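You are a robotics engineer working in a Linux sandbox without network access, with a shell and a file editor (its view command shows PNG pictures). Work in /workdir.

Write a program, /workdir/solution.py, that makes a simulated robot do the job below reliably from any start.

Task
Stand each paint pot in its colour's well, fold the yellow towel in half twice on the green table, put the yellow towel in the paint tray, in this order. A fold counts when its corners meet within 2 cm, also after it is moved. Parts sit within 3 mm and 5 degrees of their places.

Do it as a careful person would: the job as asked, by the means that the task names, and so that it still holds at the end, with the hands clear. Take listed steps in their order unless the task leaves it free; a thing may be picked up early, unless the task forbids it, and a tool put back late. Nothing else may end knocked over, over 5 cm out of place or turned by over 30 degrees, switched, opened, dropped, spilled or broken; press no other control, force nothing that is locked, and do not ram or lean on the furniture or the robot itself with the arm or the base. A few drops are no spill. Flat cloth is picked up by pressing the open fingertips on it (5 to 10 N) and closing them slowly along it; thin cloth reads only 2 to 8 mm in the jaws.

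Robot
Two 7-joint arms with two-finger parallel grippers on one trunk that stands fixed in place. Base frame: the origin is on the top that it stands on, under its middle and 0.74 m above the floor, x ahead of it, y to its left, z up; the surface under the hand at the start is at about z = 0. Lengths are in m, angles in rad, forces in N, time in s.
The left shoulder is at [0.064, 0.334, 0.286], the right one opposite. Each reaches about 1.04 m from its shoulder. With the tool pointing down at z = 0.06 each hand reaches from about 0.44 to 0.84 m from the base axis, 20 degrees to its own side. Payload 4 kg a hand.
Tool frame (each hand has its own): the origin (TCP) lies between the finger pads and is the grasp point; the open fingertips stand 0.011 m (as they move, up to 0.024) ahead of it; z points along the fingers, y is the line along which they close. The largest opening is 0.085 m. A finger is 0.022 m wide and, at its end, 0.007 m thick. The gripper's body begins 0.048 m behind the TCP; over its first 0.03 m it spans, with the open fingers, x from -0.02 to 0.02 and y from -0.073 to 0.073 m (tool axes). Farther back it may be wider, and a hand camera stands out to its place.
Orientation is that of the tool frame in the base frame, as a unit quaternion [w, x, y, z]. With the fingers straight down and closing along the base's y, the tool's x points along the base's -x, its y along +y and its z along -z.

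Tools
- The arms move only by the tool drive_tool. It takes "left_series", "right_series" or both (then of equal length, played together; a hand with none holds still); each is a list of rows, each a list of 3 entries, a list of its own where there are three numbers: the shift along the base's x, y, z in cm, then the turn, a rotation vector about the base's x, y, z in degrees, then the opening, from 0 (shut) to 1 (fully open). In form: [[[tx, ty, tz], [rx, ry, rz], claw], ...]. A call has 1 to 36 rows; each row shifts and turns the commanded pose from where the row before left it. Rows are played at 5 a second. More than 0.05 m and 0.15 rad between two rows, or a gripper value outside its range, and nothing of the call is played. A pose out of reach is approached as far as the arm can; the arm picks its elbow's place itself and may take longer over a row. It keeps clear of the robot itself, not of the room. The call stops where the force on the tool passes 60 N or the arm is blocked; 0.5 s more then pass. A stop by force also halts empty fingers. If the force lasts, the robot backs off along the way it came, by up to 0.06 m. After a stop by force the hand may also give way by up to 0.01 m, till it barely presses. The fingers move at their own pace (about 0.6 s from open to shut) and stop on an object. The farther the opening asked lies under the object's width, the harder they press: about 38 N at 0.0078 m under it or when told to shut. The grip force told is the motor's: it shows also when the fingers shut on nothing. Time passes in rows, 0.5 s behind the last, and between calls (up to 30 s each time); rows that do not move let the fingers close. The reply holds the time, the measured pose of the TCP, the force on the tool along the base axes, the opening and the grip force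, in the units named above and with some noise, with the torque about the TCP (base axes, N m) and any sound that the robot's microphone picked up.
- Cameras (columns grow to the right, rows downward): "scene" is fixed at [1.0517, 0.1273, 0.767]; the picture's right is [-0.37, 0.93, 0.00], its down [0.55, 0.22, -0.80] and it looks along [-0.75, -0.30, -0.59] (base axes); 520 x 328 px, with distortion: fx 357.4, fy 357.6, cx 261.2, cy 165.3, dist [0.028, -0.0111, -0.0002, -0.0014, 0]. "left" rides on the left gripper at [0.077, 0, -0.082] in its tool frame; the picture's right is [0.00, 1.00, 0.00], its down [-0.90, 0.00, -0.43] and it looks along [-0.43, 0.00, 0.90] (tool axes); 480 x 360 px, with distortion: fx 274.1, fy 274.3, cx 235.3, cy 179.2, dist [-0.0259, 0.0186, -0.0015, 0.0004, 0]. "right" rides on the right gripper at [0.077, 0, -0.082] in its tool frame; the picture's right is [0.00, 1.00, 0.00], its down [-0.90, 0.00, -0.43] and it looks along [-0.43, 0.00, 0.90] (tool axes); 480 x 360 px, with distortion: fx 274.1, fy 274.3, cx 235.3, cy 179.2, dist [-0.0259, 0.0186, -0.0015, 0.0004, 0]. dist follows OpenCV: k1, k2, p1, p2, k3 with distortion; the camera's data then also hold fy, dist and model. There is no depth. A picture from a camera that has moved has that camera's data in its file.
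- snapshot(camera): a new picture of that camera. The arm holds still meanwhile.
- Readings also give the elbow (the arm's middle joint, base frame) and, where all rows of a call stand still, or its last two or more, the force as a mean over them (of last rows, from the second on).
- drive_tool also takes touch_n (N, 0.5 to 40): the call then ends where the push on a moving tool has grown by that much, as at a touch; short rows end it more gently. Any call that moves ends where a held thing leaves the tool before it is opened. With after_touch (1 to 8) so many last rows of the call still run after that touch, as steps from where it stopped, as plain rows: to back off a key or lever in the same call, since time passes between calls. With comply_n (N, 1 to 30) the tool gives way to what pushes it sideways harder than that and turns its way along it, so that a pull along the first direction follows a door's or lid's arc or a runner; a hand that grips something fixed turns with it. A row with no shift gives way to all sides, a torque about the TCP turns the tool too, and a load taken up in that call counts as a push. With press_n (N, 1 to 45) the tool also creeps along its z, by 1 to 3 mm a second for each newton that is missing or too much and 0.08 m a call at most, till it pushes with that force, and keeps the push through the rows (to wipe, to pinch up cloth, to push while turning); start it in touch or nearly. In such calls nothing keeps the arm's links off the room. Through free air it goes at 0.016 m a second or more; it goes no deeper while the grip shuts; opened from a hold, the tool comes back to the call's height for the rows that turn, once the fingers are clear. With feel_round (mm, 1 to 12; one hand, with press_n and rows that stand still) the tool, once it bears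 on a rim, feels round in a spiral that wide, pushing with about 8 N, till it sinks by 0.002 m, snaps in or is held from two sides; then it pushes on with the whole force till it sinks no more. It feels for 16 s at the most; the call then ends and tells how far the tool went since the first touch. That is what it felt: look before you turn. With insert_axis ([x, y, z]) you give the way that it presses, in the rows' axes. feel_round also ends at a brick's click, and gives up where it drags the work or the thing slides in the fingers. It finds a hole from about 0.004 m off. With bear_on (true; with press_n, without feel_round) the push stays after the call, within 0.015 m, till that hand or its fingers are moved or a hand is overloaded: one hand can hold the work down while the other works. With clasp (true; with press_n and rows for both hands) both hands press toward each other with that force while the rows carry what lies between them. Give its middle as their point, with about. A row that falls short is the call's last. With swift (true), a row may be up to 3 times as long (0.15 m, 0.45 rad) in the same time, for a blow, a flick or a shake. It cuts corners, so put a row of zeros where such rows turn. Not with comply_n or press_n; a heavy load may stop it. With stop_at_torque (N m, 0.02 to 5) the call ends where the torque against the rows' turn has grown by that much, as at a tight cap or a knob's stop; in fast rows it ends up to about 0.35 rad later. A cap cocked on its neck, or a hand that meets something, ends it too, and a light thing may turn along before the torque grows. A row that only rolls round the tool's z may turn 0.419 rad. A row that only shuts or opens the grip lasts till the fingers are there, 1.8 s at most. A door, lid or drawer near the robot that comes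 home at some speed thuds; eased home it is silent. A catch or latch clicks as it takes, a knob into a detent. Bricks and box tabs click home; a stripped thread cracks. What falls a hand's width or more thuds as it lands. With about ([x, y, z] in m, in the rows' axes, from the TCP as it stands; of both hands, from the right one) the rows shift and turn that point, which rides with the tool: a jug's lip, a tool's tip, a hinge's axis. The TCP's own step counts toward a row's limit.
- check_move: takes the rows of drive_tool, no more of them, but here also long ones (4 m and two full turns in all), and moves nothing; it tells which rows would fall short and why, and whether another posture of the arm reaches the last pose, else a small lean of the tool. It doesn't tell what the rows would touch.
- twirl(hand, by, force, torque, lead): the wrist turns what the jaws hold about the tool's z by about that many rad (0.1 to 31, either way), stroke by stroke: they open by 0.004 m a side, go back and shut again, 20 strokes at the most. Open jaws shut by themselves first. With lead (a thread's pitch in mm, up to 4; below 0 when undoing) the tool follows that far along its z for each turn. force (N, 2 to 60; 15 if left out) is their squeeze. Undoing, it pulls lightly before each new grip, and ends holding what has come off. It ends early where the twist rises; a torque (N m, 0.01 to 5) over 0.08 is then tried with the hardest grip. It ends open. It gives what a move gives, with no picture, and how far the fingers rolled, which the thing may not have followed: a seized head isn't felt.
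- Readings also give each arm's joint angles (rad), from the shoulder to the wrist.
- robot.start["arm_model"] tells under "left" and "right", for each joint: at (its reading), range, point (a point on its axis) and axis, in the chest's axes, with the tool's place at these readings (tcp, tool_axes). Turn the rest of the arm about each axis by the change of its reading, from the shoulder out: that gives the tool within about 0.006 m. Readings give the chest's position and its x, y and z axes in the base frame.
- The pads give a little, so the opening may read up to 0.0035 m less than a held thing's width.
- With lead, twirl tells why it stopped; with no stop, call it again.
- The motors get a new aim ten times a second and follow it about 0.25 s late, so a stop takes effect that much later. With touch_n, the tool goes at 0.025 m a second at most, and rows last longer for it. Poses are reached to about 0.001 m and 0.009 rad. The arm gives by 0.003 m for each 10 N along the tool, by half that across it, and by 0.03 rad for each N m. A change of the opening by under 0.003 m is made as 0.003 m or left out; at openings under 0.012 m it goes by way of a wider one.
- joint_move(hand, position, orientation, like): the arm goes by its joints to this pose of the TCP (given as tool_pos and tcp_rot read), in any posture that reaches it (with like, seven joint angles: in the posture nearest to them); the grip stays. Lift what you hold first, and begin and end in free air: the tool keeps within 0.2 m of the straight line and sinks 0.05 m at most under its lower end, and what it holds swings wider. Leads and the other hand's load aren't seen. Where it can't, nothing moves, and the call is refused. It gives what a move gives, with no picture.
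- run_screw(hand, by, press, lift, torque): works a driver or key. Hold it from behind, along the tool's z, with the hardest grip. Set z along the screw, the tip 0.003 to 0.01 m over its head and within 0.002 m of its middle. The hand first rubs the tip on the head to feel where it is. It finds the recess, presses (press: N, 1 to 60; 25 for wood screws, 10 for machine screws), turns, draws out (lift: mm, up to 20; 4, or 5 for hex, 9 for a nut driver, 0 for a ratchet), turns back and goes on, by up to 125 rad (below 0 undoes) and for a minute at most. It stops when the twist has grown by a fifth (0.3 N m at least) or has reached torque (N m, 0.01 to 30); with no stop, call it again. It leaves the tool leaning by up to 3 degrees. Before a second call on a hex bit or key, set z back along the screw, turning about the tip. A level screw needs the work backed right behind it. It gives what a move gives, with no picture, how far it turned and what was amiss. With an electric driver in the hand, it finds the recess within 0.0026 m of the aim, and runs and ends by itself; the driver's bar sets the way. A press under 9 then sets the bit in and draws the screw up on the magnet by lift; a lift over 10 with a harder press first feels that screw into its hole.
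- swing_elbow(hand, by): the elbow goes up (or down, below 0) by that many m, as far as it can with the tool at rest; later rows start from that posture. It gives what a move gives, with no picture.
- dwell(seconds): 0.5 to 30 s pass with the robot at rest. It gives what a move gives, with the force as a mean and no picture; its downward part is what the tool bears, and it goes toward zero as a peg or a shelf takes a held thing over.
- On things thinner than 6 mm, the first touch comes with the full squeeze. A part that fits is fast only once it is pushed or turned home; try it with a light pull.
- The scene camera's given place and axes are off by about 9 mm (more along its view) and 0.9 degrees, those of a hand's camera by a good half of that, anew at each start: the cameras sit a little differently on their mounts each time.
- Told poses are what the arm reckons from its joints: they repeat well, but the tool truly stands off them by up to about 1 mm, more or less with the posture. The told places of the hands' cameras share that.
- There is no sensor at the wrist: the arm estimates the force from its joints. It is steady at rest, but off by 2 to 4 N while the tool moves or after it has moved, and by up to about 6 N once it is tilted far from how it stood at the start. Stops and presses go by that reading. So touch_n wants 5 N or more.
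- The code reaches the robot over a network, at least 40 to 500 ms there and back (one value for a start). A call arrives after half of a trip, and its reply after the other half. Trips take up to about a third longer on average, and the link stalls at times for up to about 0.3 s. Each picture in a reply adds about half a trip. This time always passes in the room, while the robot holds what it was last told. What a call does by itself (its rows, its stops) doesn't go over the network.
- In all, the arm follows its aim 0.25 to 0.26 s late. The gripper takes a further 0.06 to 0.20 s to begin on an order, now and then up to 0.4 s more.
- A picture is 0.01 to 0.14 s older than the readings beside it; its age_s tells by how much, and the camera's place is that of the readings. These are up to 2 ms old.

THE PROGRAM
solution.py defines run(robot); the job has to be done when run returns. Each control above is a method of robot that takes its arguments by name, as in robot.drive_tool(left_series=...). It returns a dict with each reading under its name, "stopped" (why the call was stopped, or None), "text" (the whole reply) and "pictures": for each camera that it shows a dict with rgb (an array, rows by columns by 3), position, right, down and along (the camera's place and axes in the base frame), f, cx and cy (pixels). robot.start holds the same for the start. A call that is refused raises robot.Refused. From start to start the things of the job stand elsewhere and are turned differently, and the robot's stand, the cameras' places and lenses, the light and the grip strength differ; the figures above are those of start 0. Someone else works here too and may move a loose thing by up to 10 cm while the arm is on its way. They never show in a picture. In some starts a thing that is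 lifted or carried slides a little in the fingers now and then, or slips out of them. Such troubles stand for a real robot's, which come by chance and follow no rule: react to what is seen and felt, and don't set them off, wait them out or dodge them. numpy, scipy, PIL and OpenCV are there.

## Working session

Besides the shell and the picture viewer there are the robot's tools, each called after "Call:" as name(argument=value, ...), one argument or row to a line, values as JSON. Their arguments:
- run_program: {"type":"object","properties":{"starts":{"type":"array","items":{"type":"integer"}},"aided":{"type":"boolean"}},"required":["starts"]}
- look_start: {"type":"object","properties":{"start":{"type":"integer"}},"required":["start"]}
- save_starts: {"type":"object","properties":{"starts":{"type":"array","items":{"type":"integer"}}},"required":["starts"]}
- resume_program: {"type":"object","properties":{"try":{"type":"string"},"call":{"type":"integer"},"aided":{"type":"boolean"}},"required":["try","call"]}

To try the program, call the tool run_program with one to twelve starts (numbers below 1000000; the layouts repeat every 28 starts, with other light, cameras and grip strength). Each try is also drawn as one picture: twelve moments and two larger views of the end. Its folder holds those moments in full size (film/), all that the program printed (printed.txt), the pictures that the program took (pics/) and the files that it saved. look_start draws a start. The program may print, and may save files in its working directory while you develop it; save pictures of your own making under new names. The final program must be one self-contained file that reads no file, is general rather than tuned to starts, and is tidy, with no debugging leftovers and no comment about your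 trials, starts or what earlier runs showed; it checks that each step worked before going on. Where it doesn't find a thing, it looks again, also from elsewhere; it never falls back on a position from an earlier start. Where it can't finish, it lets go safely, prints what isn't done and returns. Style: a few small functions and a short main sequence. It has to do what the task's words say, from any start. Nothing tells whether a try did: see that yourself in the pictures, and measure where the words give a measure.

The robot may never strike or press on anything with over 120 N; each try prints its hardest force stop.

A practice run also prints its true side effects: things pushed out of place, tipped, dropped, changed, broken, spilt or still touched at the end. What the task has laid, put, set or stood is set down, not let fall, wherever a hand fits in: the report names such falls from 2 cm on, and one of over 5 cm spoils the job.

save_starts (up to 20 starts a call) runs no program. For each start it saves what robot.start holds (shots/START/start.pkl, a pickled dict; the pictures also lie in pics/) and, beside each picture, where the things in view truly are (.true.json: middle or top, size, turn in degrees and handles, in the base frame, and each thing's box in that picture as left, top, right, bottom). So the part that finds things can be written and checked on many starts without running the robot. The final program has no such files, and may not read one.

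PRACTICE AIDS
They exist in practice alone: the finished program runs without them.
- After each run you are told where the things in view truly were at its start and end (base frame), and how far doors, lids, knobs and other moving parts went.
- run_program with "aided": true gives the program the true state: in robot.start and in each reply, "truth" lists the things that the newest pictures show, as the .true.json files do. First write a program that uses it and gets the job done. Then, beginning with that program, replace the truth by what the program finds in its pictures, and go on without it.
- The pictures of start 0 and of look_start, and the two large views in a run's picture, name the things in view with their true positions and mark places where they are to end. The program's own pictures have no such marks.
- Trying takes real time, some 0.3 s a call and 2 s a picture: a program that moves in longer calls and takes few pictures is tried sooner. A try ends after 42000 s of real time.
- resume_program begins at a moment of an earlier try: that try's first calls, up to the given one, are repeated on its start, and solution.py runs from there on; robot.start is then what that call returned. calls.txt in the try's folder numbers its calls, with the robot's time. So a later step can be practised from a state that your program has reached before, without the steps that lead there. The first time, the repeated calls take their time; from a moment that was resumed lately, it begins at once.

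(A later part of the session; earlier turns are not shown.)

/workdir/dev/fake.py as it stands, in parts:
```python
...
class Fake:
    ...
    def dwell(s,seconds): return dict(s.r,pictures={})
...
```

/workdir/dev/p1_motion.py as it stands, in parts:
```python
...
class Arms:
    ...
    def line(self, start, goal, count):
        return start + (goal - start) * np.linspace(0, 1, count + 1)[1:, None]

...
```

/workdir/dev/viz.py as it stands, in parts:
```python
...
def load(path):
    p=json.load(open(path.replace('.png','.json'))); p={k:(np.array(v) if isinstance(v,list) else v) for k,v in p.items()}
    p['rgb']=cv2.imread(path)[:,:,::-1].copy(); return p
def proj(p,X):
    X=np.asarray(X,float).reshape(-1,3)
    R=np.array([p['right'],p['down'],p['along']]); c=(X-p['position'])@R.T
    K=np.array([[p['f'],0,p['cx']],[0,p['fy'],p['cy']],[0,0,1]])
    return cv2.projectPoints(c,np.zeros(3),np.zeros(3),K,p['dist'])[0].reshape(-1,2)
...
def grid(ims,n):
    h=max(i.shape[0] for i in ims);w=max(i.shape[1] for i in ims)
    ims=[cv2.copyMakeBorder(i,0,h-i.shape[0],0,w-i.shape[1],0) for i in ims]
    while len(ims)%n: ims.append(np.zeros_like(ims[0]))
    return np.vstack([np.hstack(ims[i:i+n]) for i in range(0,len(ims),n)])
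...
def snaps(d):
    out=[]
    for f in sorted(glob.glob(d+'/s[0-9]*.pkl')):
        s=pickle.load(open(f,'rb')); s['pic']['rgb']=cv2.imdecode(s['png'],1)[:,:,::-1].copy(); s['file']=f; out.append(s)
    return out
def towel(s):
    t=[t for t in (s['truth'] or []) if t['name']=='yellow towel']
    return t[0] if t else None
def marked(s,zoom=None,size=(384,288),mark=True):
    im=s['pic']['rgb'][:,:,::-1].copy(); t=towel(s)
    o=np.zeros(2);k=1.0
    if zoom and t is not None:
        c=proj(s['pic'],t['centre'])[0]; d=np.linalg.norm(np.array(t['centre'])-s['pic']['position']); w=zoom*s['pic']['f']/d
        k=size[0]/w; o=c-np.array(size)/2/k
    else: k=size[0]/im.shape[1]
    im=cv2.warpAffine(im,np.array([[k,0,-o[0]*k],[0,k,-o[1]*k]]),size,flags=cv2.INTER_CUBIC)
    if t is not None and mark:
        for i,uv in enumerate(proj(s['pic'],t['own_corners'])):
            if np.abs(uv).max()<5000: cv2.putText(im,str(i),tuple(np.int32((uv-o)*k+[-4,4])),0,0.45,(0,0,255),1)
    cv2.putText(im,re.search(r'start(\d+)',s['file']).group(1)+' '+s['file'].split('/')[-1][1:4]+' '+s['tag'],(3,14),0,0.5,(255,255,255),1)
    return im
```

```bash
cd /workdir; for n in 15 43 71 99 127 155 183 211 239 267 295 323; do echo "== $n"; grep -E "^GAP|WIDTH|^stretch|^lift|^drag|TIGHT|FOLD|CARRY|GIVEUP|held thing|TOWEL flat" runs/009_start$n/log.txt | cut -c1-170 | sed 's/ top.*//' | grep -v '^\[' | tr '\n' ';' | cut -c1-1500; echo; done
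```

```text
== 15
GAP 0.0019;GAP 0.0026;lift 0 0 None;stretch 0.19537699694313504 12.05;WIDTH 0.18937699694313503;drag left hand out of reach, approached as far as the arm can;TOWEL flat [[0.418, -0.2, -0.738], [0.479, -0.062, -0.736], [0.514, -0.119, -0.726], [0.64, -0.316, -0.736]] open 0.33;GAP left 0.0;GAP left 0.0;GAP right 0.0;GAP right 0.0;lift 0 0 None;stretch 0.48616665371414947 1.7000000000000002;WIDTH 0.48016665371414946;drag None;TOWEL flat [[0.418, -0.2, -0.738], [0.479, -0.062, -0.736], [0.514, -0.119, -0.726], [0.64, -0.316, -0.736]] open 0.33;GAP left 0.0;GAP left 0.0;GAP right 0.0;GAP right 0.0;lift 0 0 None;stretch 0.4887755686349029 1.85;WIDTH 0.4827755686349029;drag None;FOLD1 mid 0.5 width 0.483 [[0.222, -0.116, 0.002], [0.035, -0.057, 0.01]];GAP2 0.55 7 0.0;FOLD2 0.55 7 0.0 spread 0.3007 [[-0.095, -0.026, -0.004], [-0.034, 0.112, -0.002], [0.001, 0.055, 0.008], [0.127, -0.142, -0.002]];GAP3 0.01 0.7 0.0;CARRY 0.01 0.7 0.0 spread 0.3007 [[-0.095, -0.026, -0.004], [-0.034, 0.112, -0.002], [0.001, 0.055, 0.008], [0.127, -0.142, -0.002]];

== 43
GAP 0.0021;GAP 0.0021;lift 0 0 None;stretch 0.21005886545679542 6.300000000000001;WIDTH 0.2040588654567954;drag None;TOWEL flat [[0.348, -0.364, 0.003], [0.46, -0.225, 0.001], [0.18, -0.225, 0.009], [0.207, -0.34, 0.032]] open 0.48;GAP left 0.0021;GAP right 0.0021;lift 0 0 stopped in row 7 (left hand): the held thing left the tool; the commanded pose is now the measured one;stretch 0.4898049712951026 3.0616169978683824e-18;WIDTH 0.4838049712951026;drag None;TOWEL flat [[0.412, -0.498, 0.003], [0.336, -0.463, 0.032], [0.309, -0.406, 0.001], [0.481, -0.479, 0.001]] open 0.31;GIVEUP no pair;

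== 71
GAP 0.0019;GAP 0.0022;lift 0 0 None;stretch 0.20410177332769455 8.149999999999999;WIDTH 0.19810177332769455;drag left hand out of reach, approached as far as the arm can;TOWEL flat [[0.424, -0.332, -0.712], [0.542, -0.444, -0.735], [0.516, -0.186, -0.729], [0.615, -0.254, -0.738]] open 0.21;GIVEUP no pair;

== 99
GAP 0.002;GAP 0.0024;lift 0 0 None;stretch 0.224926592880723 6.25;WIDTH 0.218926592880723;drag None;TOWEL flat [[0.373, -0.383, 0.003], [0.465, -0.183, 0.001], [0.191, -0.167, 0.001], [0.252, -0.37, 0.024]] open 0.54;GAP left 0.0;GAP left 0.0024;GAP right 0.0036;lift 0 0 None;stretch 0.1761535471380533 7.8;WIDTH 0.1701535471380533;drag None;TOWEL flat [[0.238, -0.378, 0.01], [0.242, -0.164, 0.022], [0.38, -0.154, 0.012], [0.373, -0.404, 0.01]] open 0.45;GIVEUP no pair;

== 127
GAP 0.002;GAP 0.002;lift 0 0 None;stretch 0.25505397024639276 2.9000000000000004;WIDTH 0.24905397024639275;drag None;TOWEL flat [[0.329, -0.33, 0.003], [0.455, -0.169, 0.001], [0.17, -0.147, 0.002], [0.212, -0.414, 0.001]] open 0.41;GIVEUP no pair;

== 155
GAP 0.0021;GAP 0.0077;lift 0 0 None;stretch 0.25316995949085636 4.2;WIDTH 0.24716995949085635;drag None;TOWEL flat [[0.357, -0.309, 0.001], [0.454, -0.188, 0.001], [0.167, -0.144, 0.009], [0.237, -0.403, 0.006]] open 0.53;GAP left 0.0024;GAP right 0.0024;lift 0 0 stopped in row 9 (right hand): the held thing left the tool; the commanded pose is now the measured one;stretch 0.48481094359544613 1.6;WIDTH 0.4788109435954461;drag None;TOWEL flat [[0.367, -0.021, 0.001], [0.225, -0.012, 0.035], [0.402, -0.076, 0.036], [0.292, -0.227, 0.001]] open 0.29;GIVEUP no pair;

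== 183
GAP 0.0021;GAP 0.0025;lift 0 0 None;stretch 0.2657629353315544 -0.55;stretch 0.48981238365706 1.45;WIDTH 0.48381238365706;drag None;TOWEL flat [[0.529, -0.006, -0.121], [0.458, -0.119, 0.001], [0.172, -0.061, 0.007], [0.493, 0.037, 0.012]] open 0.34;GIVEUP no pair;

== 211
GAP 0.0016;GAP 0.0023;lift 0 0 None;stretch 0.22350435109772757 11.55;WIDTH 0.21750435109772756;drag None;TOWEL flat [[0.346, -0.373, 0.003], [0.456, -0.19, 0.001], [0.176, -0.14, 0.001], [0.157, -0.302, 0.009]] open 0.57;GAP left 0.0;GAP left 0.002;GAP right 0.0191;lift 0 0 None;stretch 0.4897329930256799 0.85;WIDTH 0.4837329930256799;drag None;TOWEL flat [[0.427, -0.027, 0.003], [0.255, 0.001, 0.037], [0.447, 0.022, 0.039], [0.326, -0.189, 0.012]] open 0.32;GIVEUP no pair;

== 239
GAP 0.0019;GAP 0.0029;lift 0 0 None;stretch 0.24113414427250718 2.25;stretch 0.2506436208523187 4.050000000000001;WIDTH 0.24464362085231872;drag left hand out of reach, approached as far as the arm can;TOWEL flat [[0.328, -0.317, 0.003], [0.475, -0.19, 0.001], [0.196, -0.17, 0.001], [0.286, -0.372, 0.001]] open 0.41;GIVEUP no pair;

== 267
GAP 0.002;GAP 0.0024;lift 0 0 None;stretch 0.20160998303477215 9.05;WIDTH 0.19560998303477214;drag None;TOWEL flat [[0.359, -0.347, 0.001], [0.446, -0.214, 0.001], [0.179, -0.222, 0.001], [0.163, -0.345, 0.001]] open 0.55;GAP left 0.0012;GAP right 0.002;lift 0 0 stopped in row 5 (left hand): the held thing left the tool; the commanded pose is now the measured one;stretch 0.4849414217818256 -0.15;WIDTH 0.4789414217818256;drag None;TOWEL flat [[0.433, -0.545, 0.003], [0.299, -0.435, 0.009], [0.261, -0.544, 0.001], [0.525, -0.542, -0.006]] open 0.35;GIVEUP no pair;

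== 295
GAP 0.0021;GAP 0.0021;lift 0 0 None;stretch 0.2714480131071161 6.5;WIDTH 0.2654480131071161;drag None;TOWEL flat [[0.34, -0.344, 0.001], [0.446, -0.182, 0.001], [0.161, -0.131, 0.007], [0.243, -0.407, 0.001]] open 0.55;GAP left 0.0008;GAP left 0.0031;GAP right 0.0021;lift 0 0 None;stretch 0.16707776860328327 9.6;WIDTH 0.16107776860328327;drag None;TOWEL flat [[0.333, -0.38, 0.002], [0.241, -0.198, 0.004], [0.362, -0.179, 0.011], [0.418, -0.458, 0.014]] open 0.53;GAP left 0.0021;GAP right 0.0023;lift 0 0 None;stretch 0.3196430944868852 3.95;WIDTH 0.3136430944868852;drag None;FOLD1 short 0.45 width 0.314 [[-0.003, 0.021, 0.002], [-0.011, 0.006, 0.01]];GAP2 0.55 7 0.0031;FOLD2 0.55 7 0.0031 spread 0.0309 [[0.008, 0.008, -0.005], [0.007, 0.002, 0.004], [0.006, -0.004, 0.005], [-0.02, -0.005, -0.005]];GAP3 0.03 0.55 0.0081;CARRY 0.03 0.55 0.0081 spread 0.0456 [[0.025, 0.006, -0.004], [-0.01, -0.007, 0.007], [-0.02, 0.008, 0.003], [0.005, -0.008, -0.004]];

== 323
GAP 0.002;GAP 0.0023;lift 0 0 None;stretch 0.2649917592848866 4.3;WIDTH 0.2589917592848866;drag None;TOWEL flat [[0.312, -0.266, 0.001], [0.457, -0.186, 0.005], [0.167, -0.154, 0.008], [0.227, -0.398, 0.001]] open 0.46;GIVEUP no pair;
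```

```bash
cd /workdir; python3 - <<'E'
import sys; sys.path.insert(0,'dev')
from viz import *
ims=[]
for n in (15,43,71,99,127,155,183,211,239,267,295,323):
    S=snaps(f'runs/009_start{n}')
    a=[s for s in S if s['tag']=='hang'][0]; b=[s for s in S if s['tag']=='flat'][0]
    ims+= [marked(a,0.75,(320,240)),marked(b,None,(320,240))]
cv2.imwrite('viz/r9a.png',grid(ims,6))
E
```

```text
(no output)
```

View /workdir/viz/r9a.png

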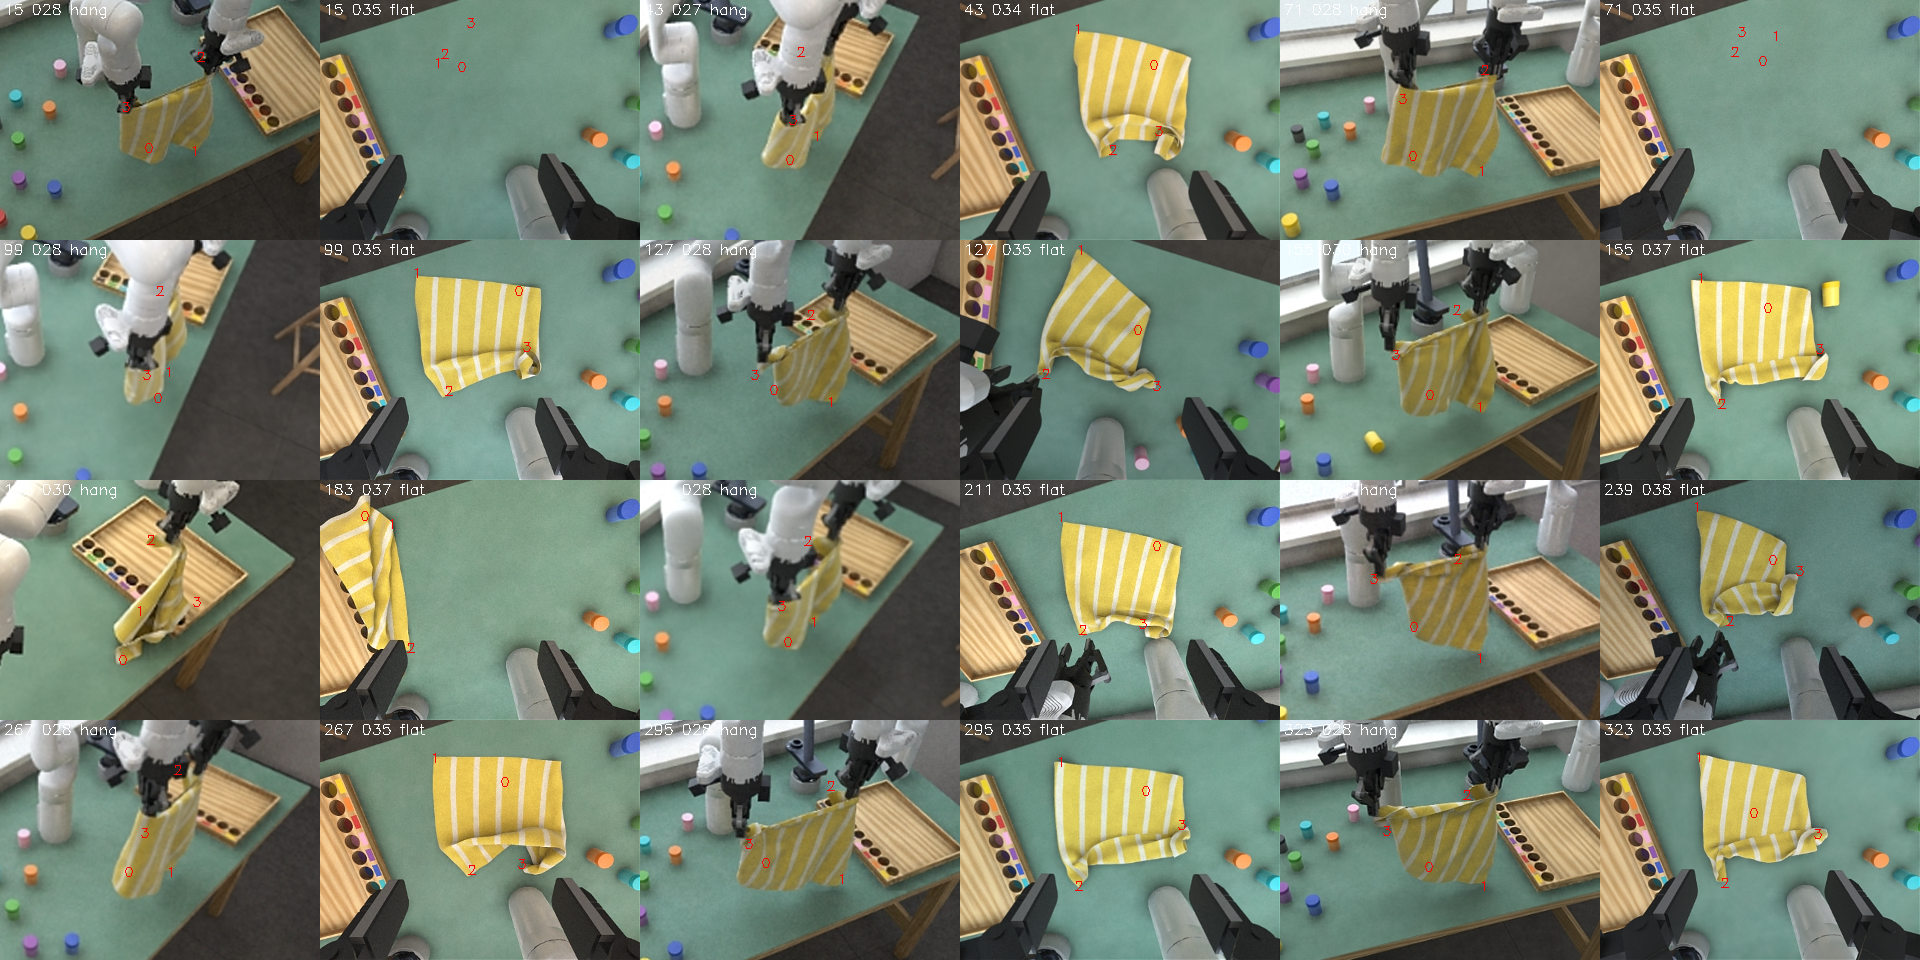

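```bash
cd /workdir; cat > solution.py <<'E'
import time,os
def run(robot):
    t=time.time(); print(os.getcwd(), t, time.strftime('%X'))
    for k in range(3): robot.dwell(seconds=2)
    print(time.time()-t, time.strftime('%X'))
E
python3 - <<'E'
import sys; sys.path.insert(0,'dev')
from viz import *
S=snaps(f'runs/009_start295')
ims=[marked(s,0.6 if s['camera']=='scene' else None,(384,288)) for s in S[4:]]
print(len(ims))
cv2.imwrite('viz/r9b.png',grid(ims[-25:],5))
E
grep -B3 -A3 "out of reach" runs/009_start15/log.txt | cut -c1-260 | head -20
```

```text
28
TOWEL hang [[0.378, -0.326, 0.057], [0.418, -0.212, 0.014], [0.312, -0.167, 0.271], [0.346, -0.376, 0.249]] open 0.11 top 0.301 sides [0.128 0.282 0.213 0.201] diag [0.275 0.295] {'centre': [0.376, -0.301, 0.181]}
[29] t=79.3 r=593 L 21  [0.5338, -0.1837, 0.1273] F [-2.0, -7.8, -0.4] gap 0.0016 q [0.7, 1.1, -0.6, 0.6, 0.5, 1.4, -1.0]  ['row 11 (row 11: the arm would meet the other arm; short by 0.022 m and 0.017 rad)']
[29] t=79.3 r=593 R 21  [0.5227, -0.3757, 0.1118] F [1.3, 6.6, 1.7] gap 0.0026 q [-2.6, -1.0, -1.8, 1.7, -1.0, 1.3, -1.2]  ['row 11 (row 11: the arm would meet the other arm; short by 0.022 m and 0.017 rad)']
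drag left hand out of reach, approached as far as the arm can
[30] t=80.6 r=611 L 10  [0.5143, -0.1844, 0.1263] F [-0.8, -7.6, -1.2] gap 0.0016 q [0.7, 1.1, -0.6, 0.7, 0.5, 1.4, -1.1]  ['row 1 (row 1: the arm would meet the other arm; short by 0.021 m and 0.0 rad)']
[30] t=80.6 r=611 R 10  [0.4852, -0.3756, 0.1115] F [2.6, 8.3, 2.5] gap 0.0026 q [-2.6, -0.9, -1.9, 1.8, -0.9, 1.2, -1.2]  ['row 1 (row 1: the arm would meet the other arm; short by 0.021 m and 0.0 rad)']
[31] t=83.5 r=649 L 1  [0.5126, -0.1871, 0.1269] F [0.9, -1.5, 0.1] gap 0.0387 q [0.7, 1.1, -0.6, 0.7, 0.5, 1.4, -1.1]  
```

Call:
resume_program(
  try="009_start15",
  call=2,
)

```text
start 15: the program ran to its end; ended at 14 s after 3 calls; force stops 0; side effects: none; picture: runs/010_start15/film.png
truly, at the start (base frame, m): yellow paint pot middle [0.317, -0.434, 0.024], turned 69.0 degrees; orange paint pot middle [0.144, -0.506, 0.024], turned 111.0 degrees; red paint pot middle [0.34, -0.521, 0.024], turned 62.0 degrees; pink paint pot middle [0.033, -0.429, 0.024], turned -97.0 degrees; purple paint pot middle [0.299, -0.651, 0.024], turned 166.0 degrees; blue paint pot middle [0.36, -0.582, 0.024], turned -98.0 degrees; teal paint pot middle [0.072, -0.574, 0.024], turned -1.0 degrees; green paint pot middle [0.194, -0.614, 0.024], turned 19.0 degrees; black paint pot middle [0.112, -0.651, 0.024], turned 96.0 degrees; yellow towel middle [0.251, -0.197, 0.02], its own corners [[0.212, -0.323, 0.001], [0.312, -0.217, 0.001], [0.255, -0.065, 0.001], [0.129, -0.248, 0.001]], 29% lying open; green table top [0.151, -0.2, 0.0], turned -90.0 degrees; paint tray top [0.286, 0.135, 0.005], turned 90.0 degrees; paint tray middle [0.286, 0.11, 0.013], turned 90.0 degrees; folded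 orange shirt middle [0.279, -1.07, 0.031], turned 91.0 degrees; folded orange shirt middle [0.276, -1.074, 0.01], turned 89.0 degrees
truly, at the end (base frame, m): yellow paint pot middle [0.317, -0.434, 0.024], turned 69.0 degrees; orange paint pot middle [0.144, -0.506, 0.024], turned 111.0 degrees; red paint pot middle [0.34, -0.521, 0.024], turned 62.0 degrees; pink paint pot middle [0.033, -0.429, 0.024], turned -97.0 degrees; purple paint pot middle [0.299, -0.651, 0.024], turned 166.0 degrees; blue paint pot middle [0.36, -0.582, 0.024], turned -98.0 degrees; teal paint pot middle [0.072, -0.574, 0.024], turned -1.0 degrees; green paint pot middle [0.194, -0.614, 0.024], turned 19.0 degrees; black paint pot middle [0.112, -0.651, 0.024], turned 96.0 degrees; yellow towel middle [0.251, -0.197, 0.02], its own corners [[0.212, -0.323, 0.001], [0.312, -0.217, 0.001], [0.255, -0.065, 0.001], [0.129, -0.248, 0.001]], 29% lying open; green table top [0.151, -0.2, 0.0], turned -90.0 degrees; paint tray top [0.286, 0.135, 0.005], turned 90.0 degrees; paint tray middle [0.286, 0.11, 0.013], turned 90.0 degrees
/workdir/runs/010_start15 1798590149.9110892 00:22:29
17.79449772834778 00:22:47
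```

Call:
resume_program(
  try="009_start43",
  call=2,
)

```text
start 43: the program ran to its end; ended at 14 s after 3 calls; force stops 0; side effects: none; picture: runs/011_start43/film.png
truly, at the start (base frame, m): yellow paint pot middle [0.317, -0.434, 0.024], turned 69.0 degrees; orange paint pot middle [0.144, -0.506, 0.024], turned 111.0 degrees; red paint pot middle [0.34, -0.521, 0.024], turned 62.0 degrees; pink paint pot middle [0.033, -0.429, 0.024], turned -97.0 degrees; purple paint pot middle [0.299, -0.651, 0.024], turned 166.0 degrees; blue paint pot middle [0.36, -0.582, 0.024], turned -98.0 degrees; teal paint pot middle [0.072, -0.574, 0.024], turned -1.0 degrees; green paint pot middle [0.194, -0.614, 0.024], turned 19.0 degrees; black paint pot middle [0.112, -0.651, 0.024], turned 96.0 degrees; yellow towel middle [0.251, -0.197, 0.02], its own corners [[0.212, -0.323, 0.001], [0.312, -0.217, 0.001], [0.255, -0.065, 0.001], [0.129, -0.248, 0.001]], 29% lying open; green table top [0.151, -0.2, 0.0], turned -90.0 degrees; paint tray top [0.286, 0.135, 0.005], turned 90.0 degrees; paint tray middle [0.286, 0.11, 0.013], turned 90.0 degrees
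truly, at the end (base frame, m): yellow paint pot middle [0.317, -0.434, 0.024], turned 69.0 degrees; orange paint pot middle [0.144, -0.506, 0.024], turned 111.0 degrees; red paint pot middle [0.34, -0.521, 0.024], turned 62.0 degrees; pink paint pot middle [0.033, -0.429, 0.024], turned -97.0 degrees; purple paint pot middle [0.299, -0.651, 0.024], turned 166.0 degrees; blue paint pot middle [0.36, -0.582, 0.024], turned -98.0 degrees; teal paint pot middle [0.072, -0.574, 0.024], turned -1.0 degrees; green paint pot middle [0.194, -0.614, 0.024], turned 19.0 degrees; black paint pot middle [0.112, -0.651, 0.024], turned 96.0 degrees; yellow towel middle [0.251, -0.197, 0.02], its own corners [[0.212, -0.323, 0.001], [0.312, -0.217, 0.001], [0.255, -0.065, 0.001], [0.129, -0.248, 0.001]], 29% lying open; paint tray top [0.286, 0.135, 0.005], turned 90.0 degrees; paint tray middle [0.286, 0.11, 0.013], turned 90.0 degrees
/workdir/runs/011_start43 1798590218.498544 00:23:38
15.368549823760986 00:23:53
```

View /workdir/viz/r9b.png

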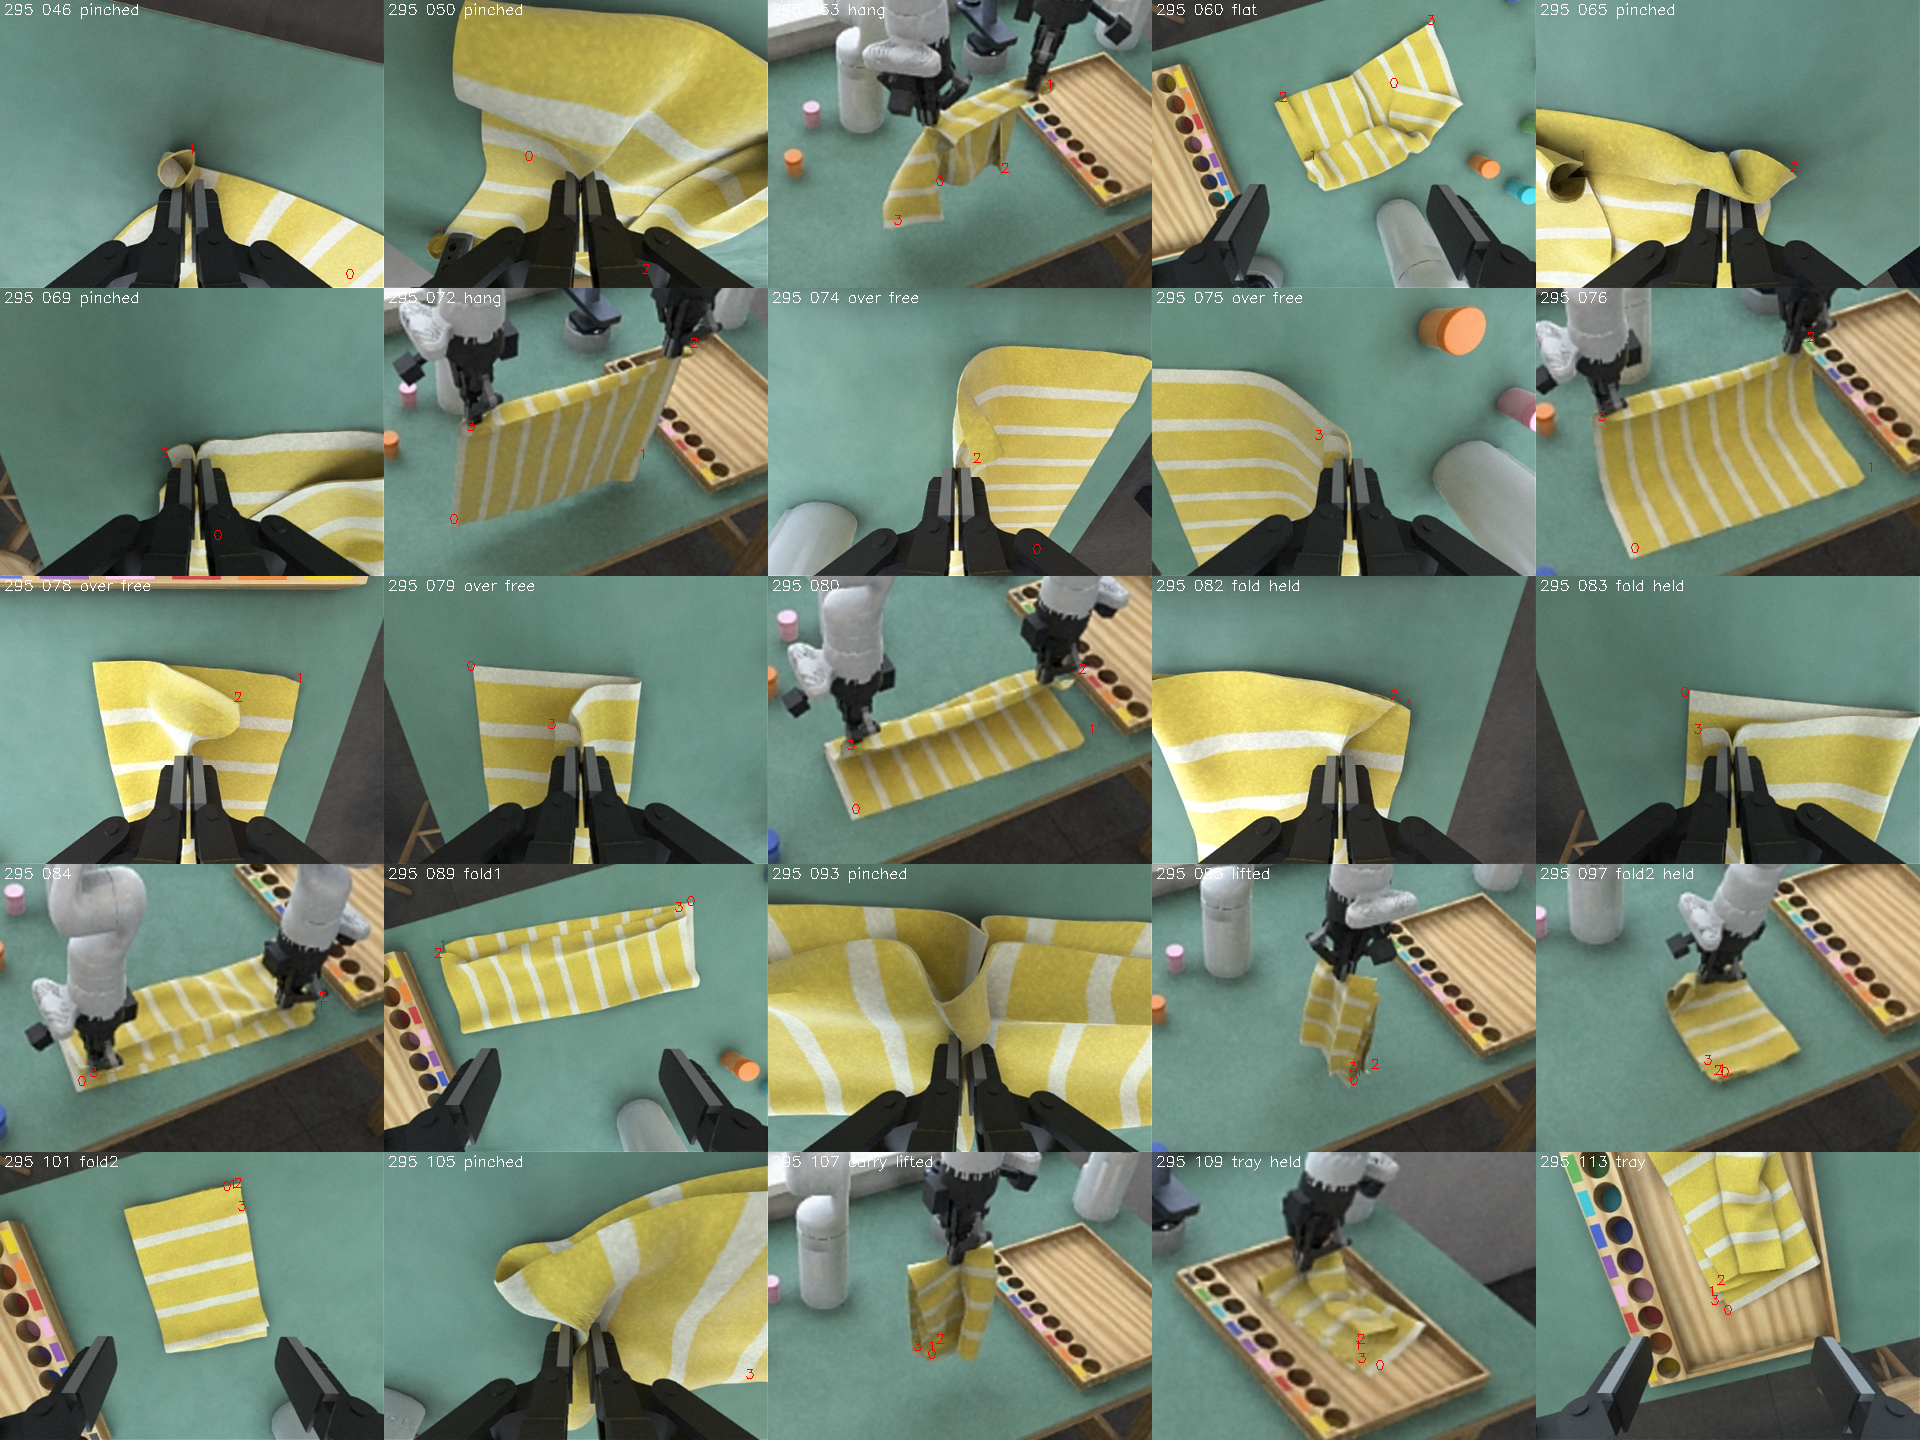

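```bash
cd /workdir
cat >> dev/viz.py <<'E'
def ortho(pic,c,half=0.25,res=0.001,z=0.0):
    """top view, robot at the bottom (up=+x, left=+y)"""
    n=int(2*half/res); g=(np.arange(n)-n/2+0.5)*res
    X=np.stack([c[0]-g[:,None]+0*g[None],c[1]-g[None]+0*g[:,None],np.full((n,n),z)],-1)
    uv=proj(pic,X).reshape(n,n,2).astype(np.float32)
    return cv2.remap(pic['rgb'][:,:,::-1],uv[...,0],uv[...,1],cv2.INTER_CUBIC)
def omark(s,half=0.25,res=0.0013,c=None):
    t=towel(s); c=np.array(t['centre'][:2] if c is None else c); im=ortho(s['pic'],c,half,res).copy(); n=im.shape[0]
    for i,q in enumerate(t['own_corners']):
        p=(int(n/2-(q[1]-c[1])/res),int(n/2-(q[0]-c[0])/res)); cv2.circle(im,p,2,(0,0,255),-1); cv2.putText(im,str(i),(p[0]+3,p[1]-3),0,0.45,(0,0,255),1)
    cv2.putText(im,re.search(r'start(\d+)',s['file']).group(1)+' '+s['file'].split('/')[-1][1:4]+' '+s['tag'],(3,14),0,0.5,(255,255,255),1)
    return im
E
python3 - <<'E'
import sys; sys.path.insert(0,'dev')
from viz import *
S=snaps(f'runs/009_start295')
ims=[omark(s,0.22,0.0007) for s in S if s['tag'] in('fold1','fold2')]
for n in (71,155,239):
    S=snaps(f'runs/008_start{n}'); ims+=[omark(s,0.22,0.0007) for s in S if s['tag'].startswith('laid') and s['camera']!='scene' and 'held' not in s['tag']][-1:]
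for im in ims:
    for k in range(0,44): cv2.line(im,(0,int(k*0.01/0.0007)),(12 if k%5==0 else 6,int(k*0.01/0.0007)),(255,255,255),1)
cv2.imwrite('viz/a.png',grid(ims,3))
ims=[]
for n in range(28):
    T=json.load(open(f'shots/{n}/pics/000_scene.true.json'))['things']; best=None
    for cam in ('left','scene'):
        p=load(f'shots/{n}/pics/000_{cam}.png'); s=dict(pic=p,truth=T,file=f'start{n}/s000',tag=cam)
        t=towel(s); uv=proj(p,t['own_corners'])
        if cam=='scene' or ((uv>0).all() and (uv[:,0]<480).all() and (uv[:,1]<240).all()): break
    ims.append(omark(s,0.18,0.00133))
cv2.imwrite('viz/b.png',grid(ims,7))
E
grep -E "^\[" runs/009_start295/log.txt | grep "t=" | awk '{print $2,$3}' | sed -n '1~12p' | tr '\n' ' '
```

```text
t=5.5 r=19 t=24.5 r=80 t=76.0 r=536 t=98.2 r=661 t=134.3 r=1004 t=153.1 r=1144 t=189.2 r=1392 t=212.8 r=1521 t=250.7 r=1771 
```

View /workdir/viz/a.png

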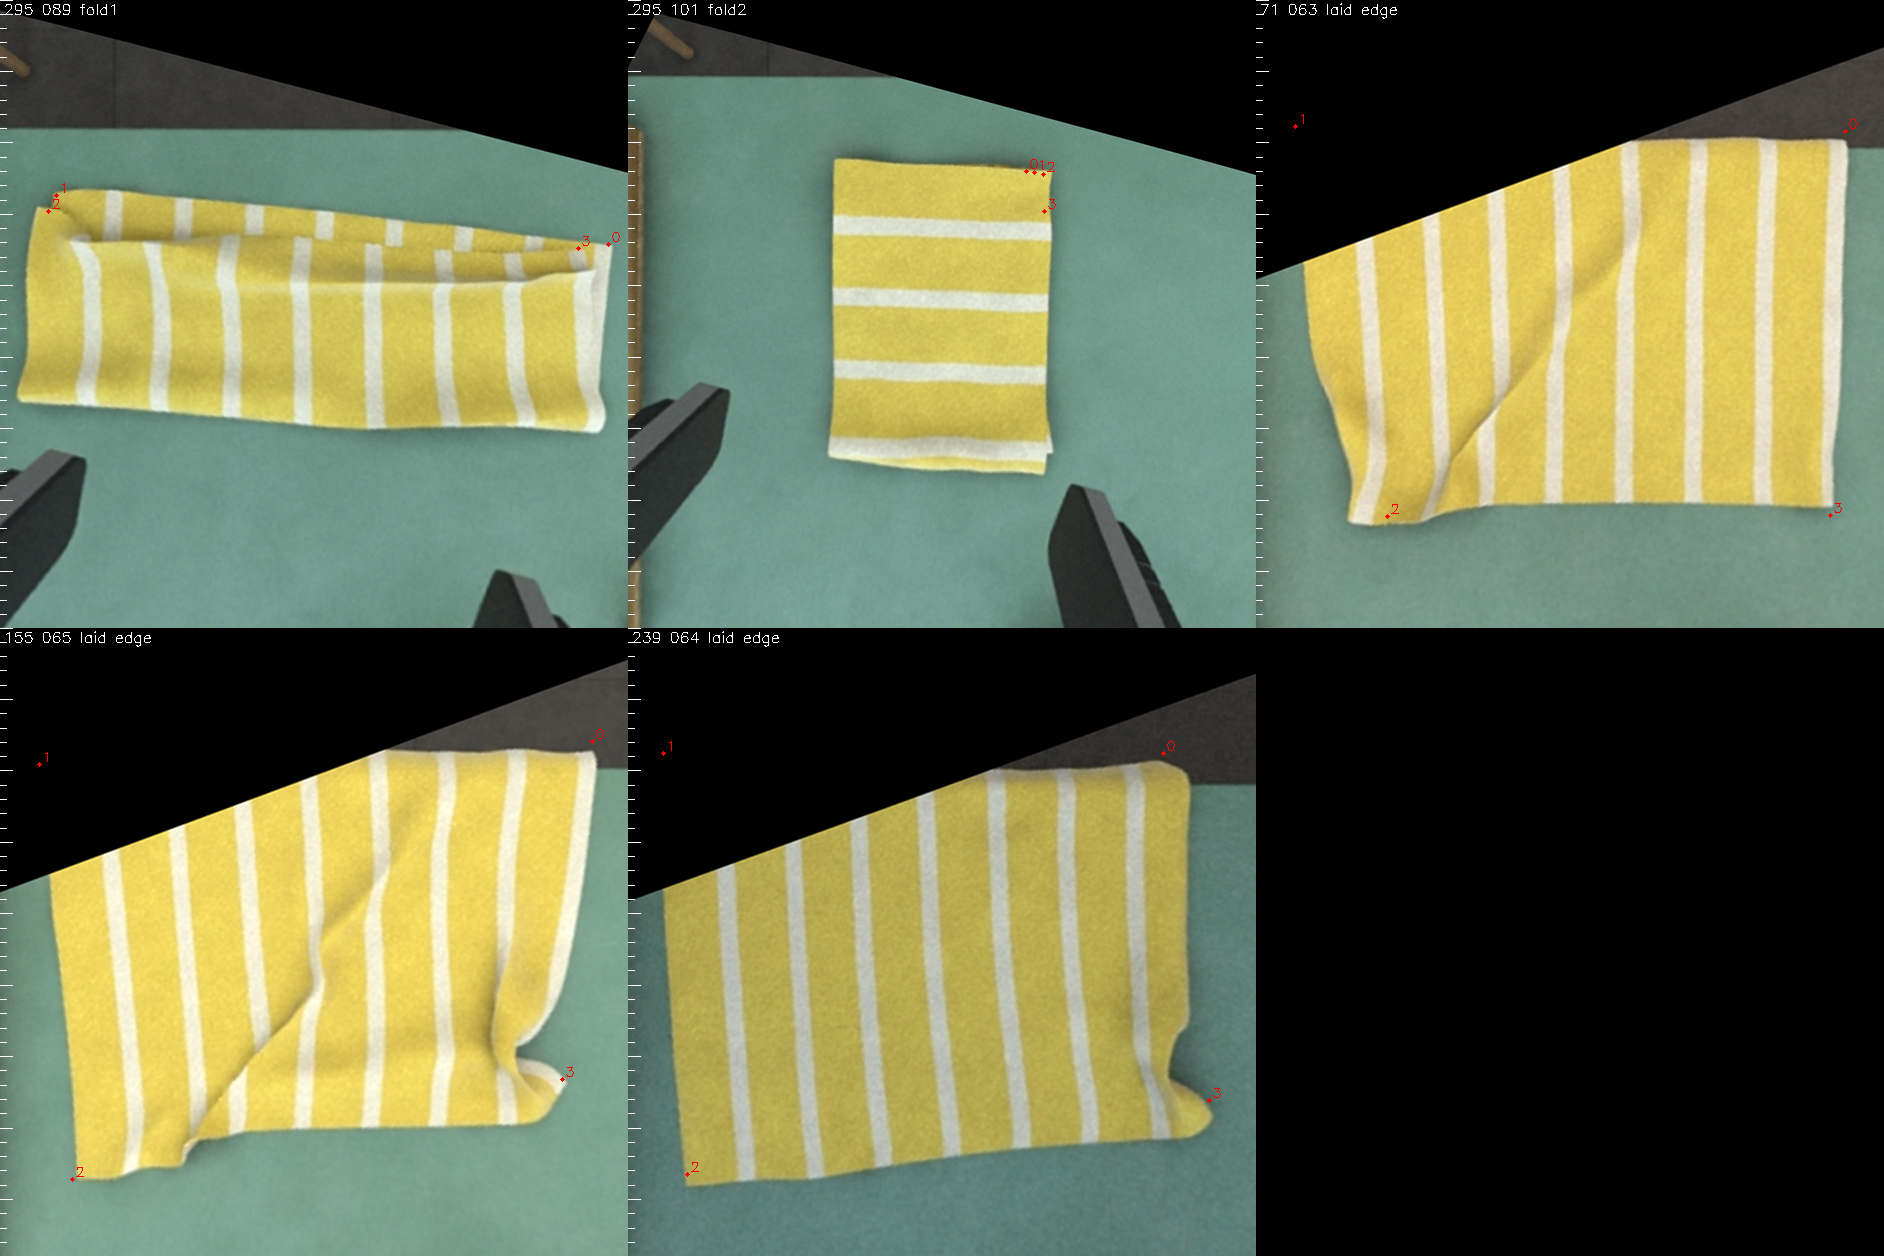

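View /workdir/viz/b.png

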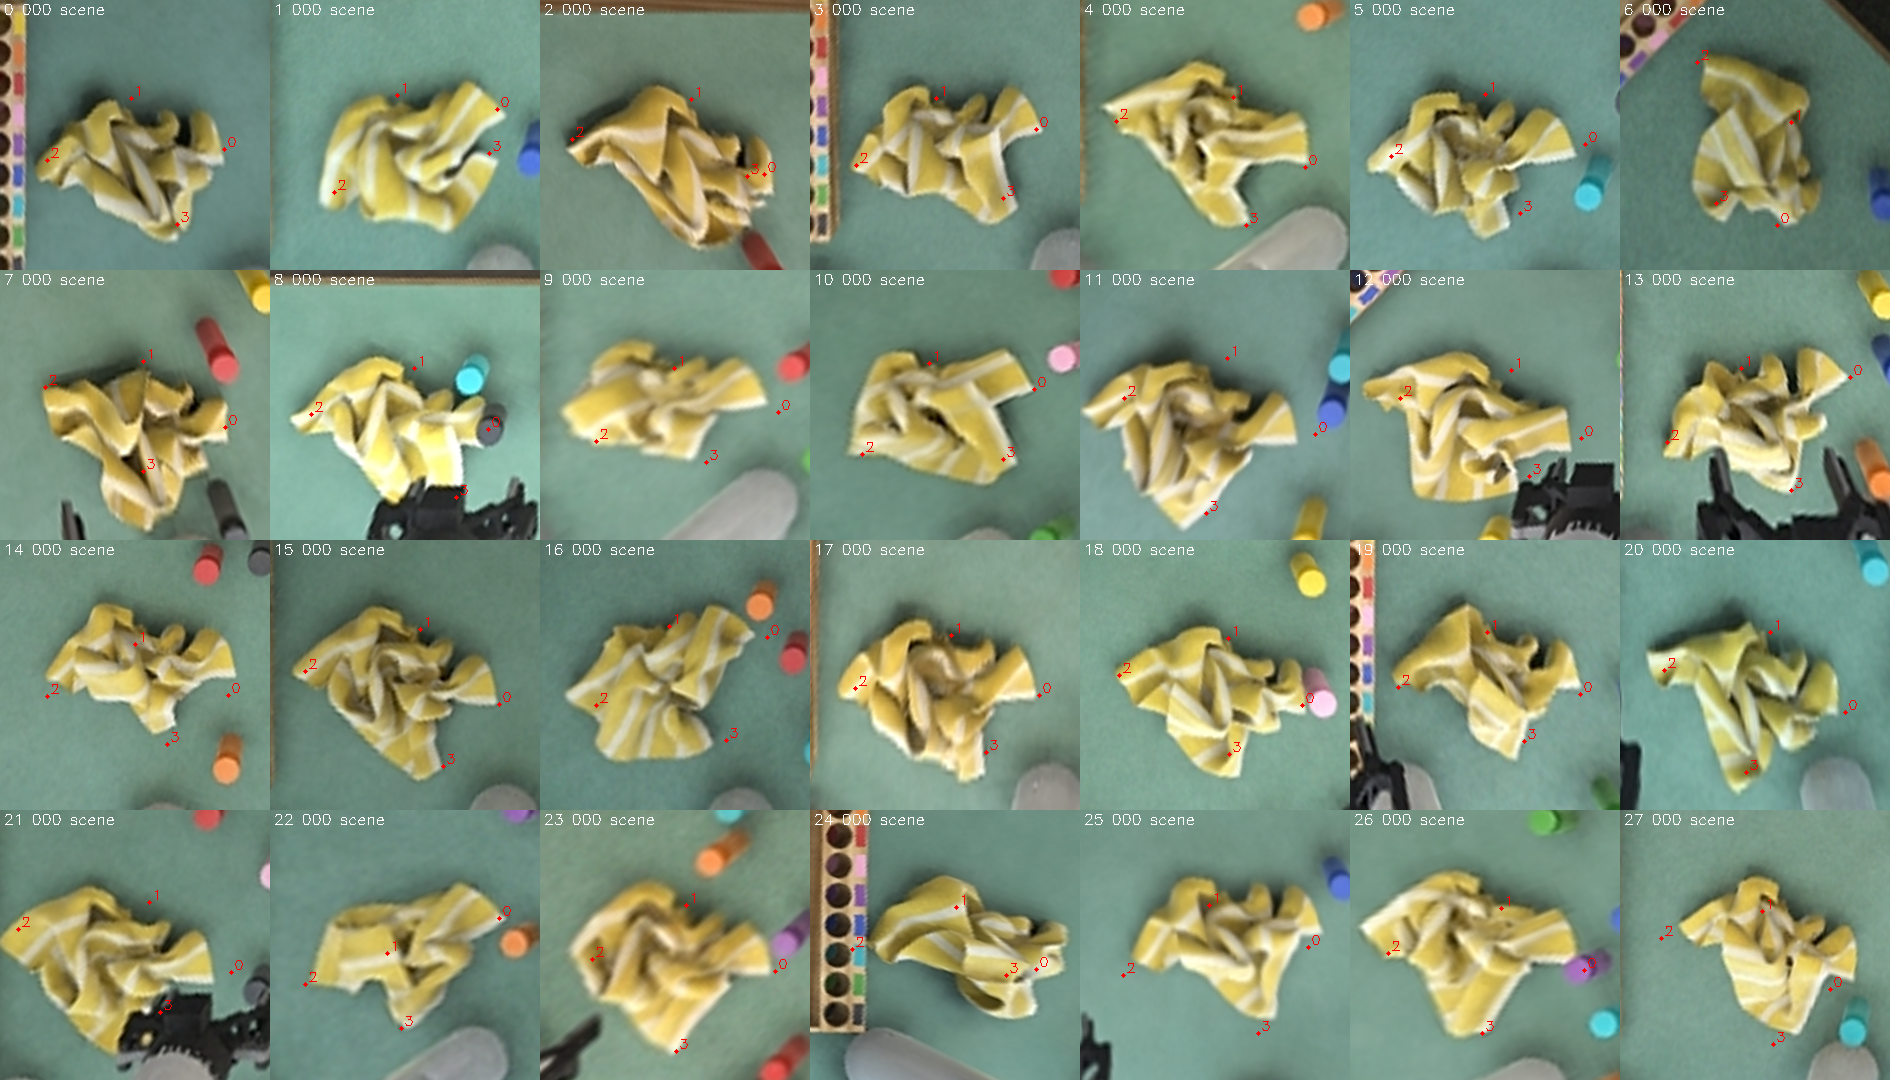

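```bash
cd /workdir; python3 - <<'E'
import sys; sys.path.insert(0,'dev')
from viz import *
D=[];seen=set()
for f in glob.glob('runs/*/s[0-9]*.pkl'):
    s=pickle.load(open(f,'rb')); t=towel(s)
    if t is None: continue
    key=str(t['own_corners'])
    if key in seen: continue
    seen.add(key)
    for a in t['corners']:
        for k,b in enumerate(t['own_corners']):
            d=np.linalg.norm(np.array(a)-b)
            if 0.002<d<0.085: D.append(d)
h,e=np.histogram(np.array(D)*1000,np.arange(20,86,1))
print(len(seen)); print(' '.join(f'{int(a)}:{b}' for a,b in zip(e,h)))
E
sed -n 1,200p dev/exp5.py | grep -n -E "def |pinch|edge" | cut -c1-220
```

```text
392
20:2 21:1 22:6 23:5 24:10 25:11 26:3 27:9 28:14 29:16 30:17 31:17 32:20 33:6 34:7 35:22 36:28 37:16 38:5 39:5 40:3 41:4 42:8 43:5 44:4 45:11 46:24 47:15 48:18 49:11 50:8 51:5 52:5 53:17 54:11 55:16 56:14 57:12 58:11 59:10 60:13 61:15 62:26 63:13 64:24 65:24 66:5 67:7 68:4 69:8 70:10 71:12 72:12 73:12 74:11 75:8 76:6 77:9 78:6 79:9 80:9 81:10 82:11 83:8 84:10
2:def snap(robot,c,tag=''):
5:def view_pose(arms,hand,xy,height,yaws=range(0,360,15)):
16:def look(robot,arms,hand,xy,height,tag,yaws=(0,180,20,-20,160,200)):
21:def reach_of(opening):
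24:def tip_pose(xy,z,y,t,opening=0):
27:def grasp_pose(arms,hand,xy,yaw,opening,free=0,other=None,tilts=(0,-10,10,-17,17,-24,24,-31,-38),then=None):
41:def pinch(arms,hand,pose,opening,press=7,above=0.012,step=0.06,ff=1.0,still=4):
42:    log('pinch',hand,pose,'op',opening,press,step,ff,arms.travel(hand,at_height(pose,pose[2]+above),opening=opening,lowest=0.11))
49:def both(arms,stops,step=0.04,**kw):
56:def spread(robot,arms,y_mid,yaws,style):
58:    x0={'fwd':0.24,'back':0.42,'edge':0.42}[style]
65:         'edge':[(0.47,0.33),(0.535,0.26),(0.535,0.13),(0.48,0.06),(0.25,0.04)]}[style]
70:def put_pot(robot,arms,tray,name,k,off):
87:def run(robot):
96:    style=['fwd','back','edge'][V%3]; op=[0.4,0.55,0.7,0.85][V//3]; yaws={}
105:        g=pinch(arms,h,pose,o); log('GAP first',h,o,g); p=arms.pose(h); yaws[h]=p[3]+turn
117:        t0=robot.last['clock']; g=pinch(arms,'right',pose,o,pr,step=st,ff=ff); p=arms.pose('right'); snap(robot,'right','pinched %s %s'%(o,d))
```

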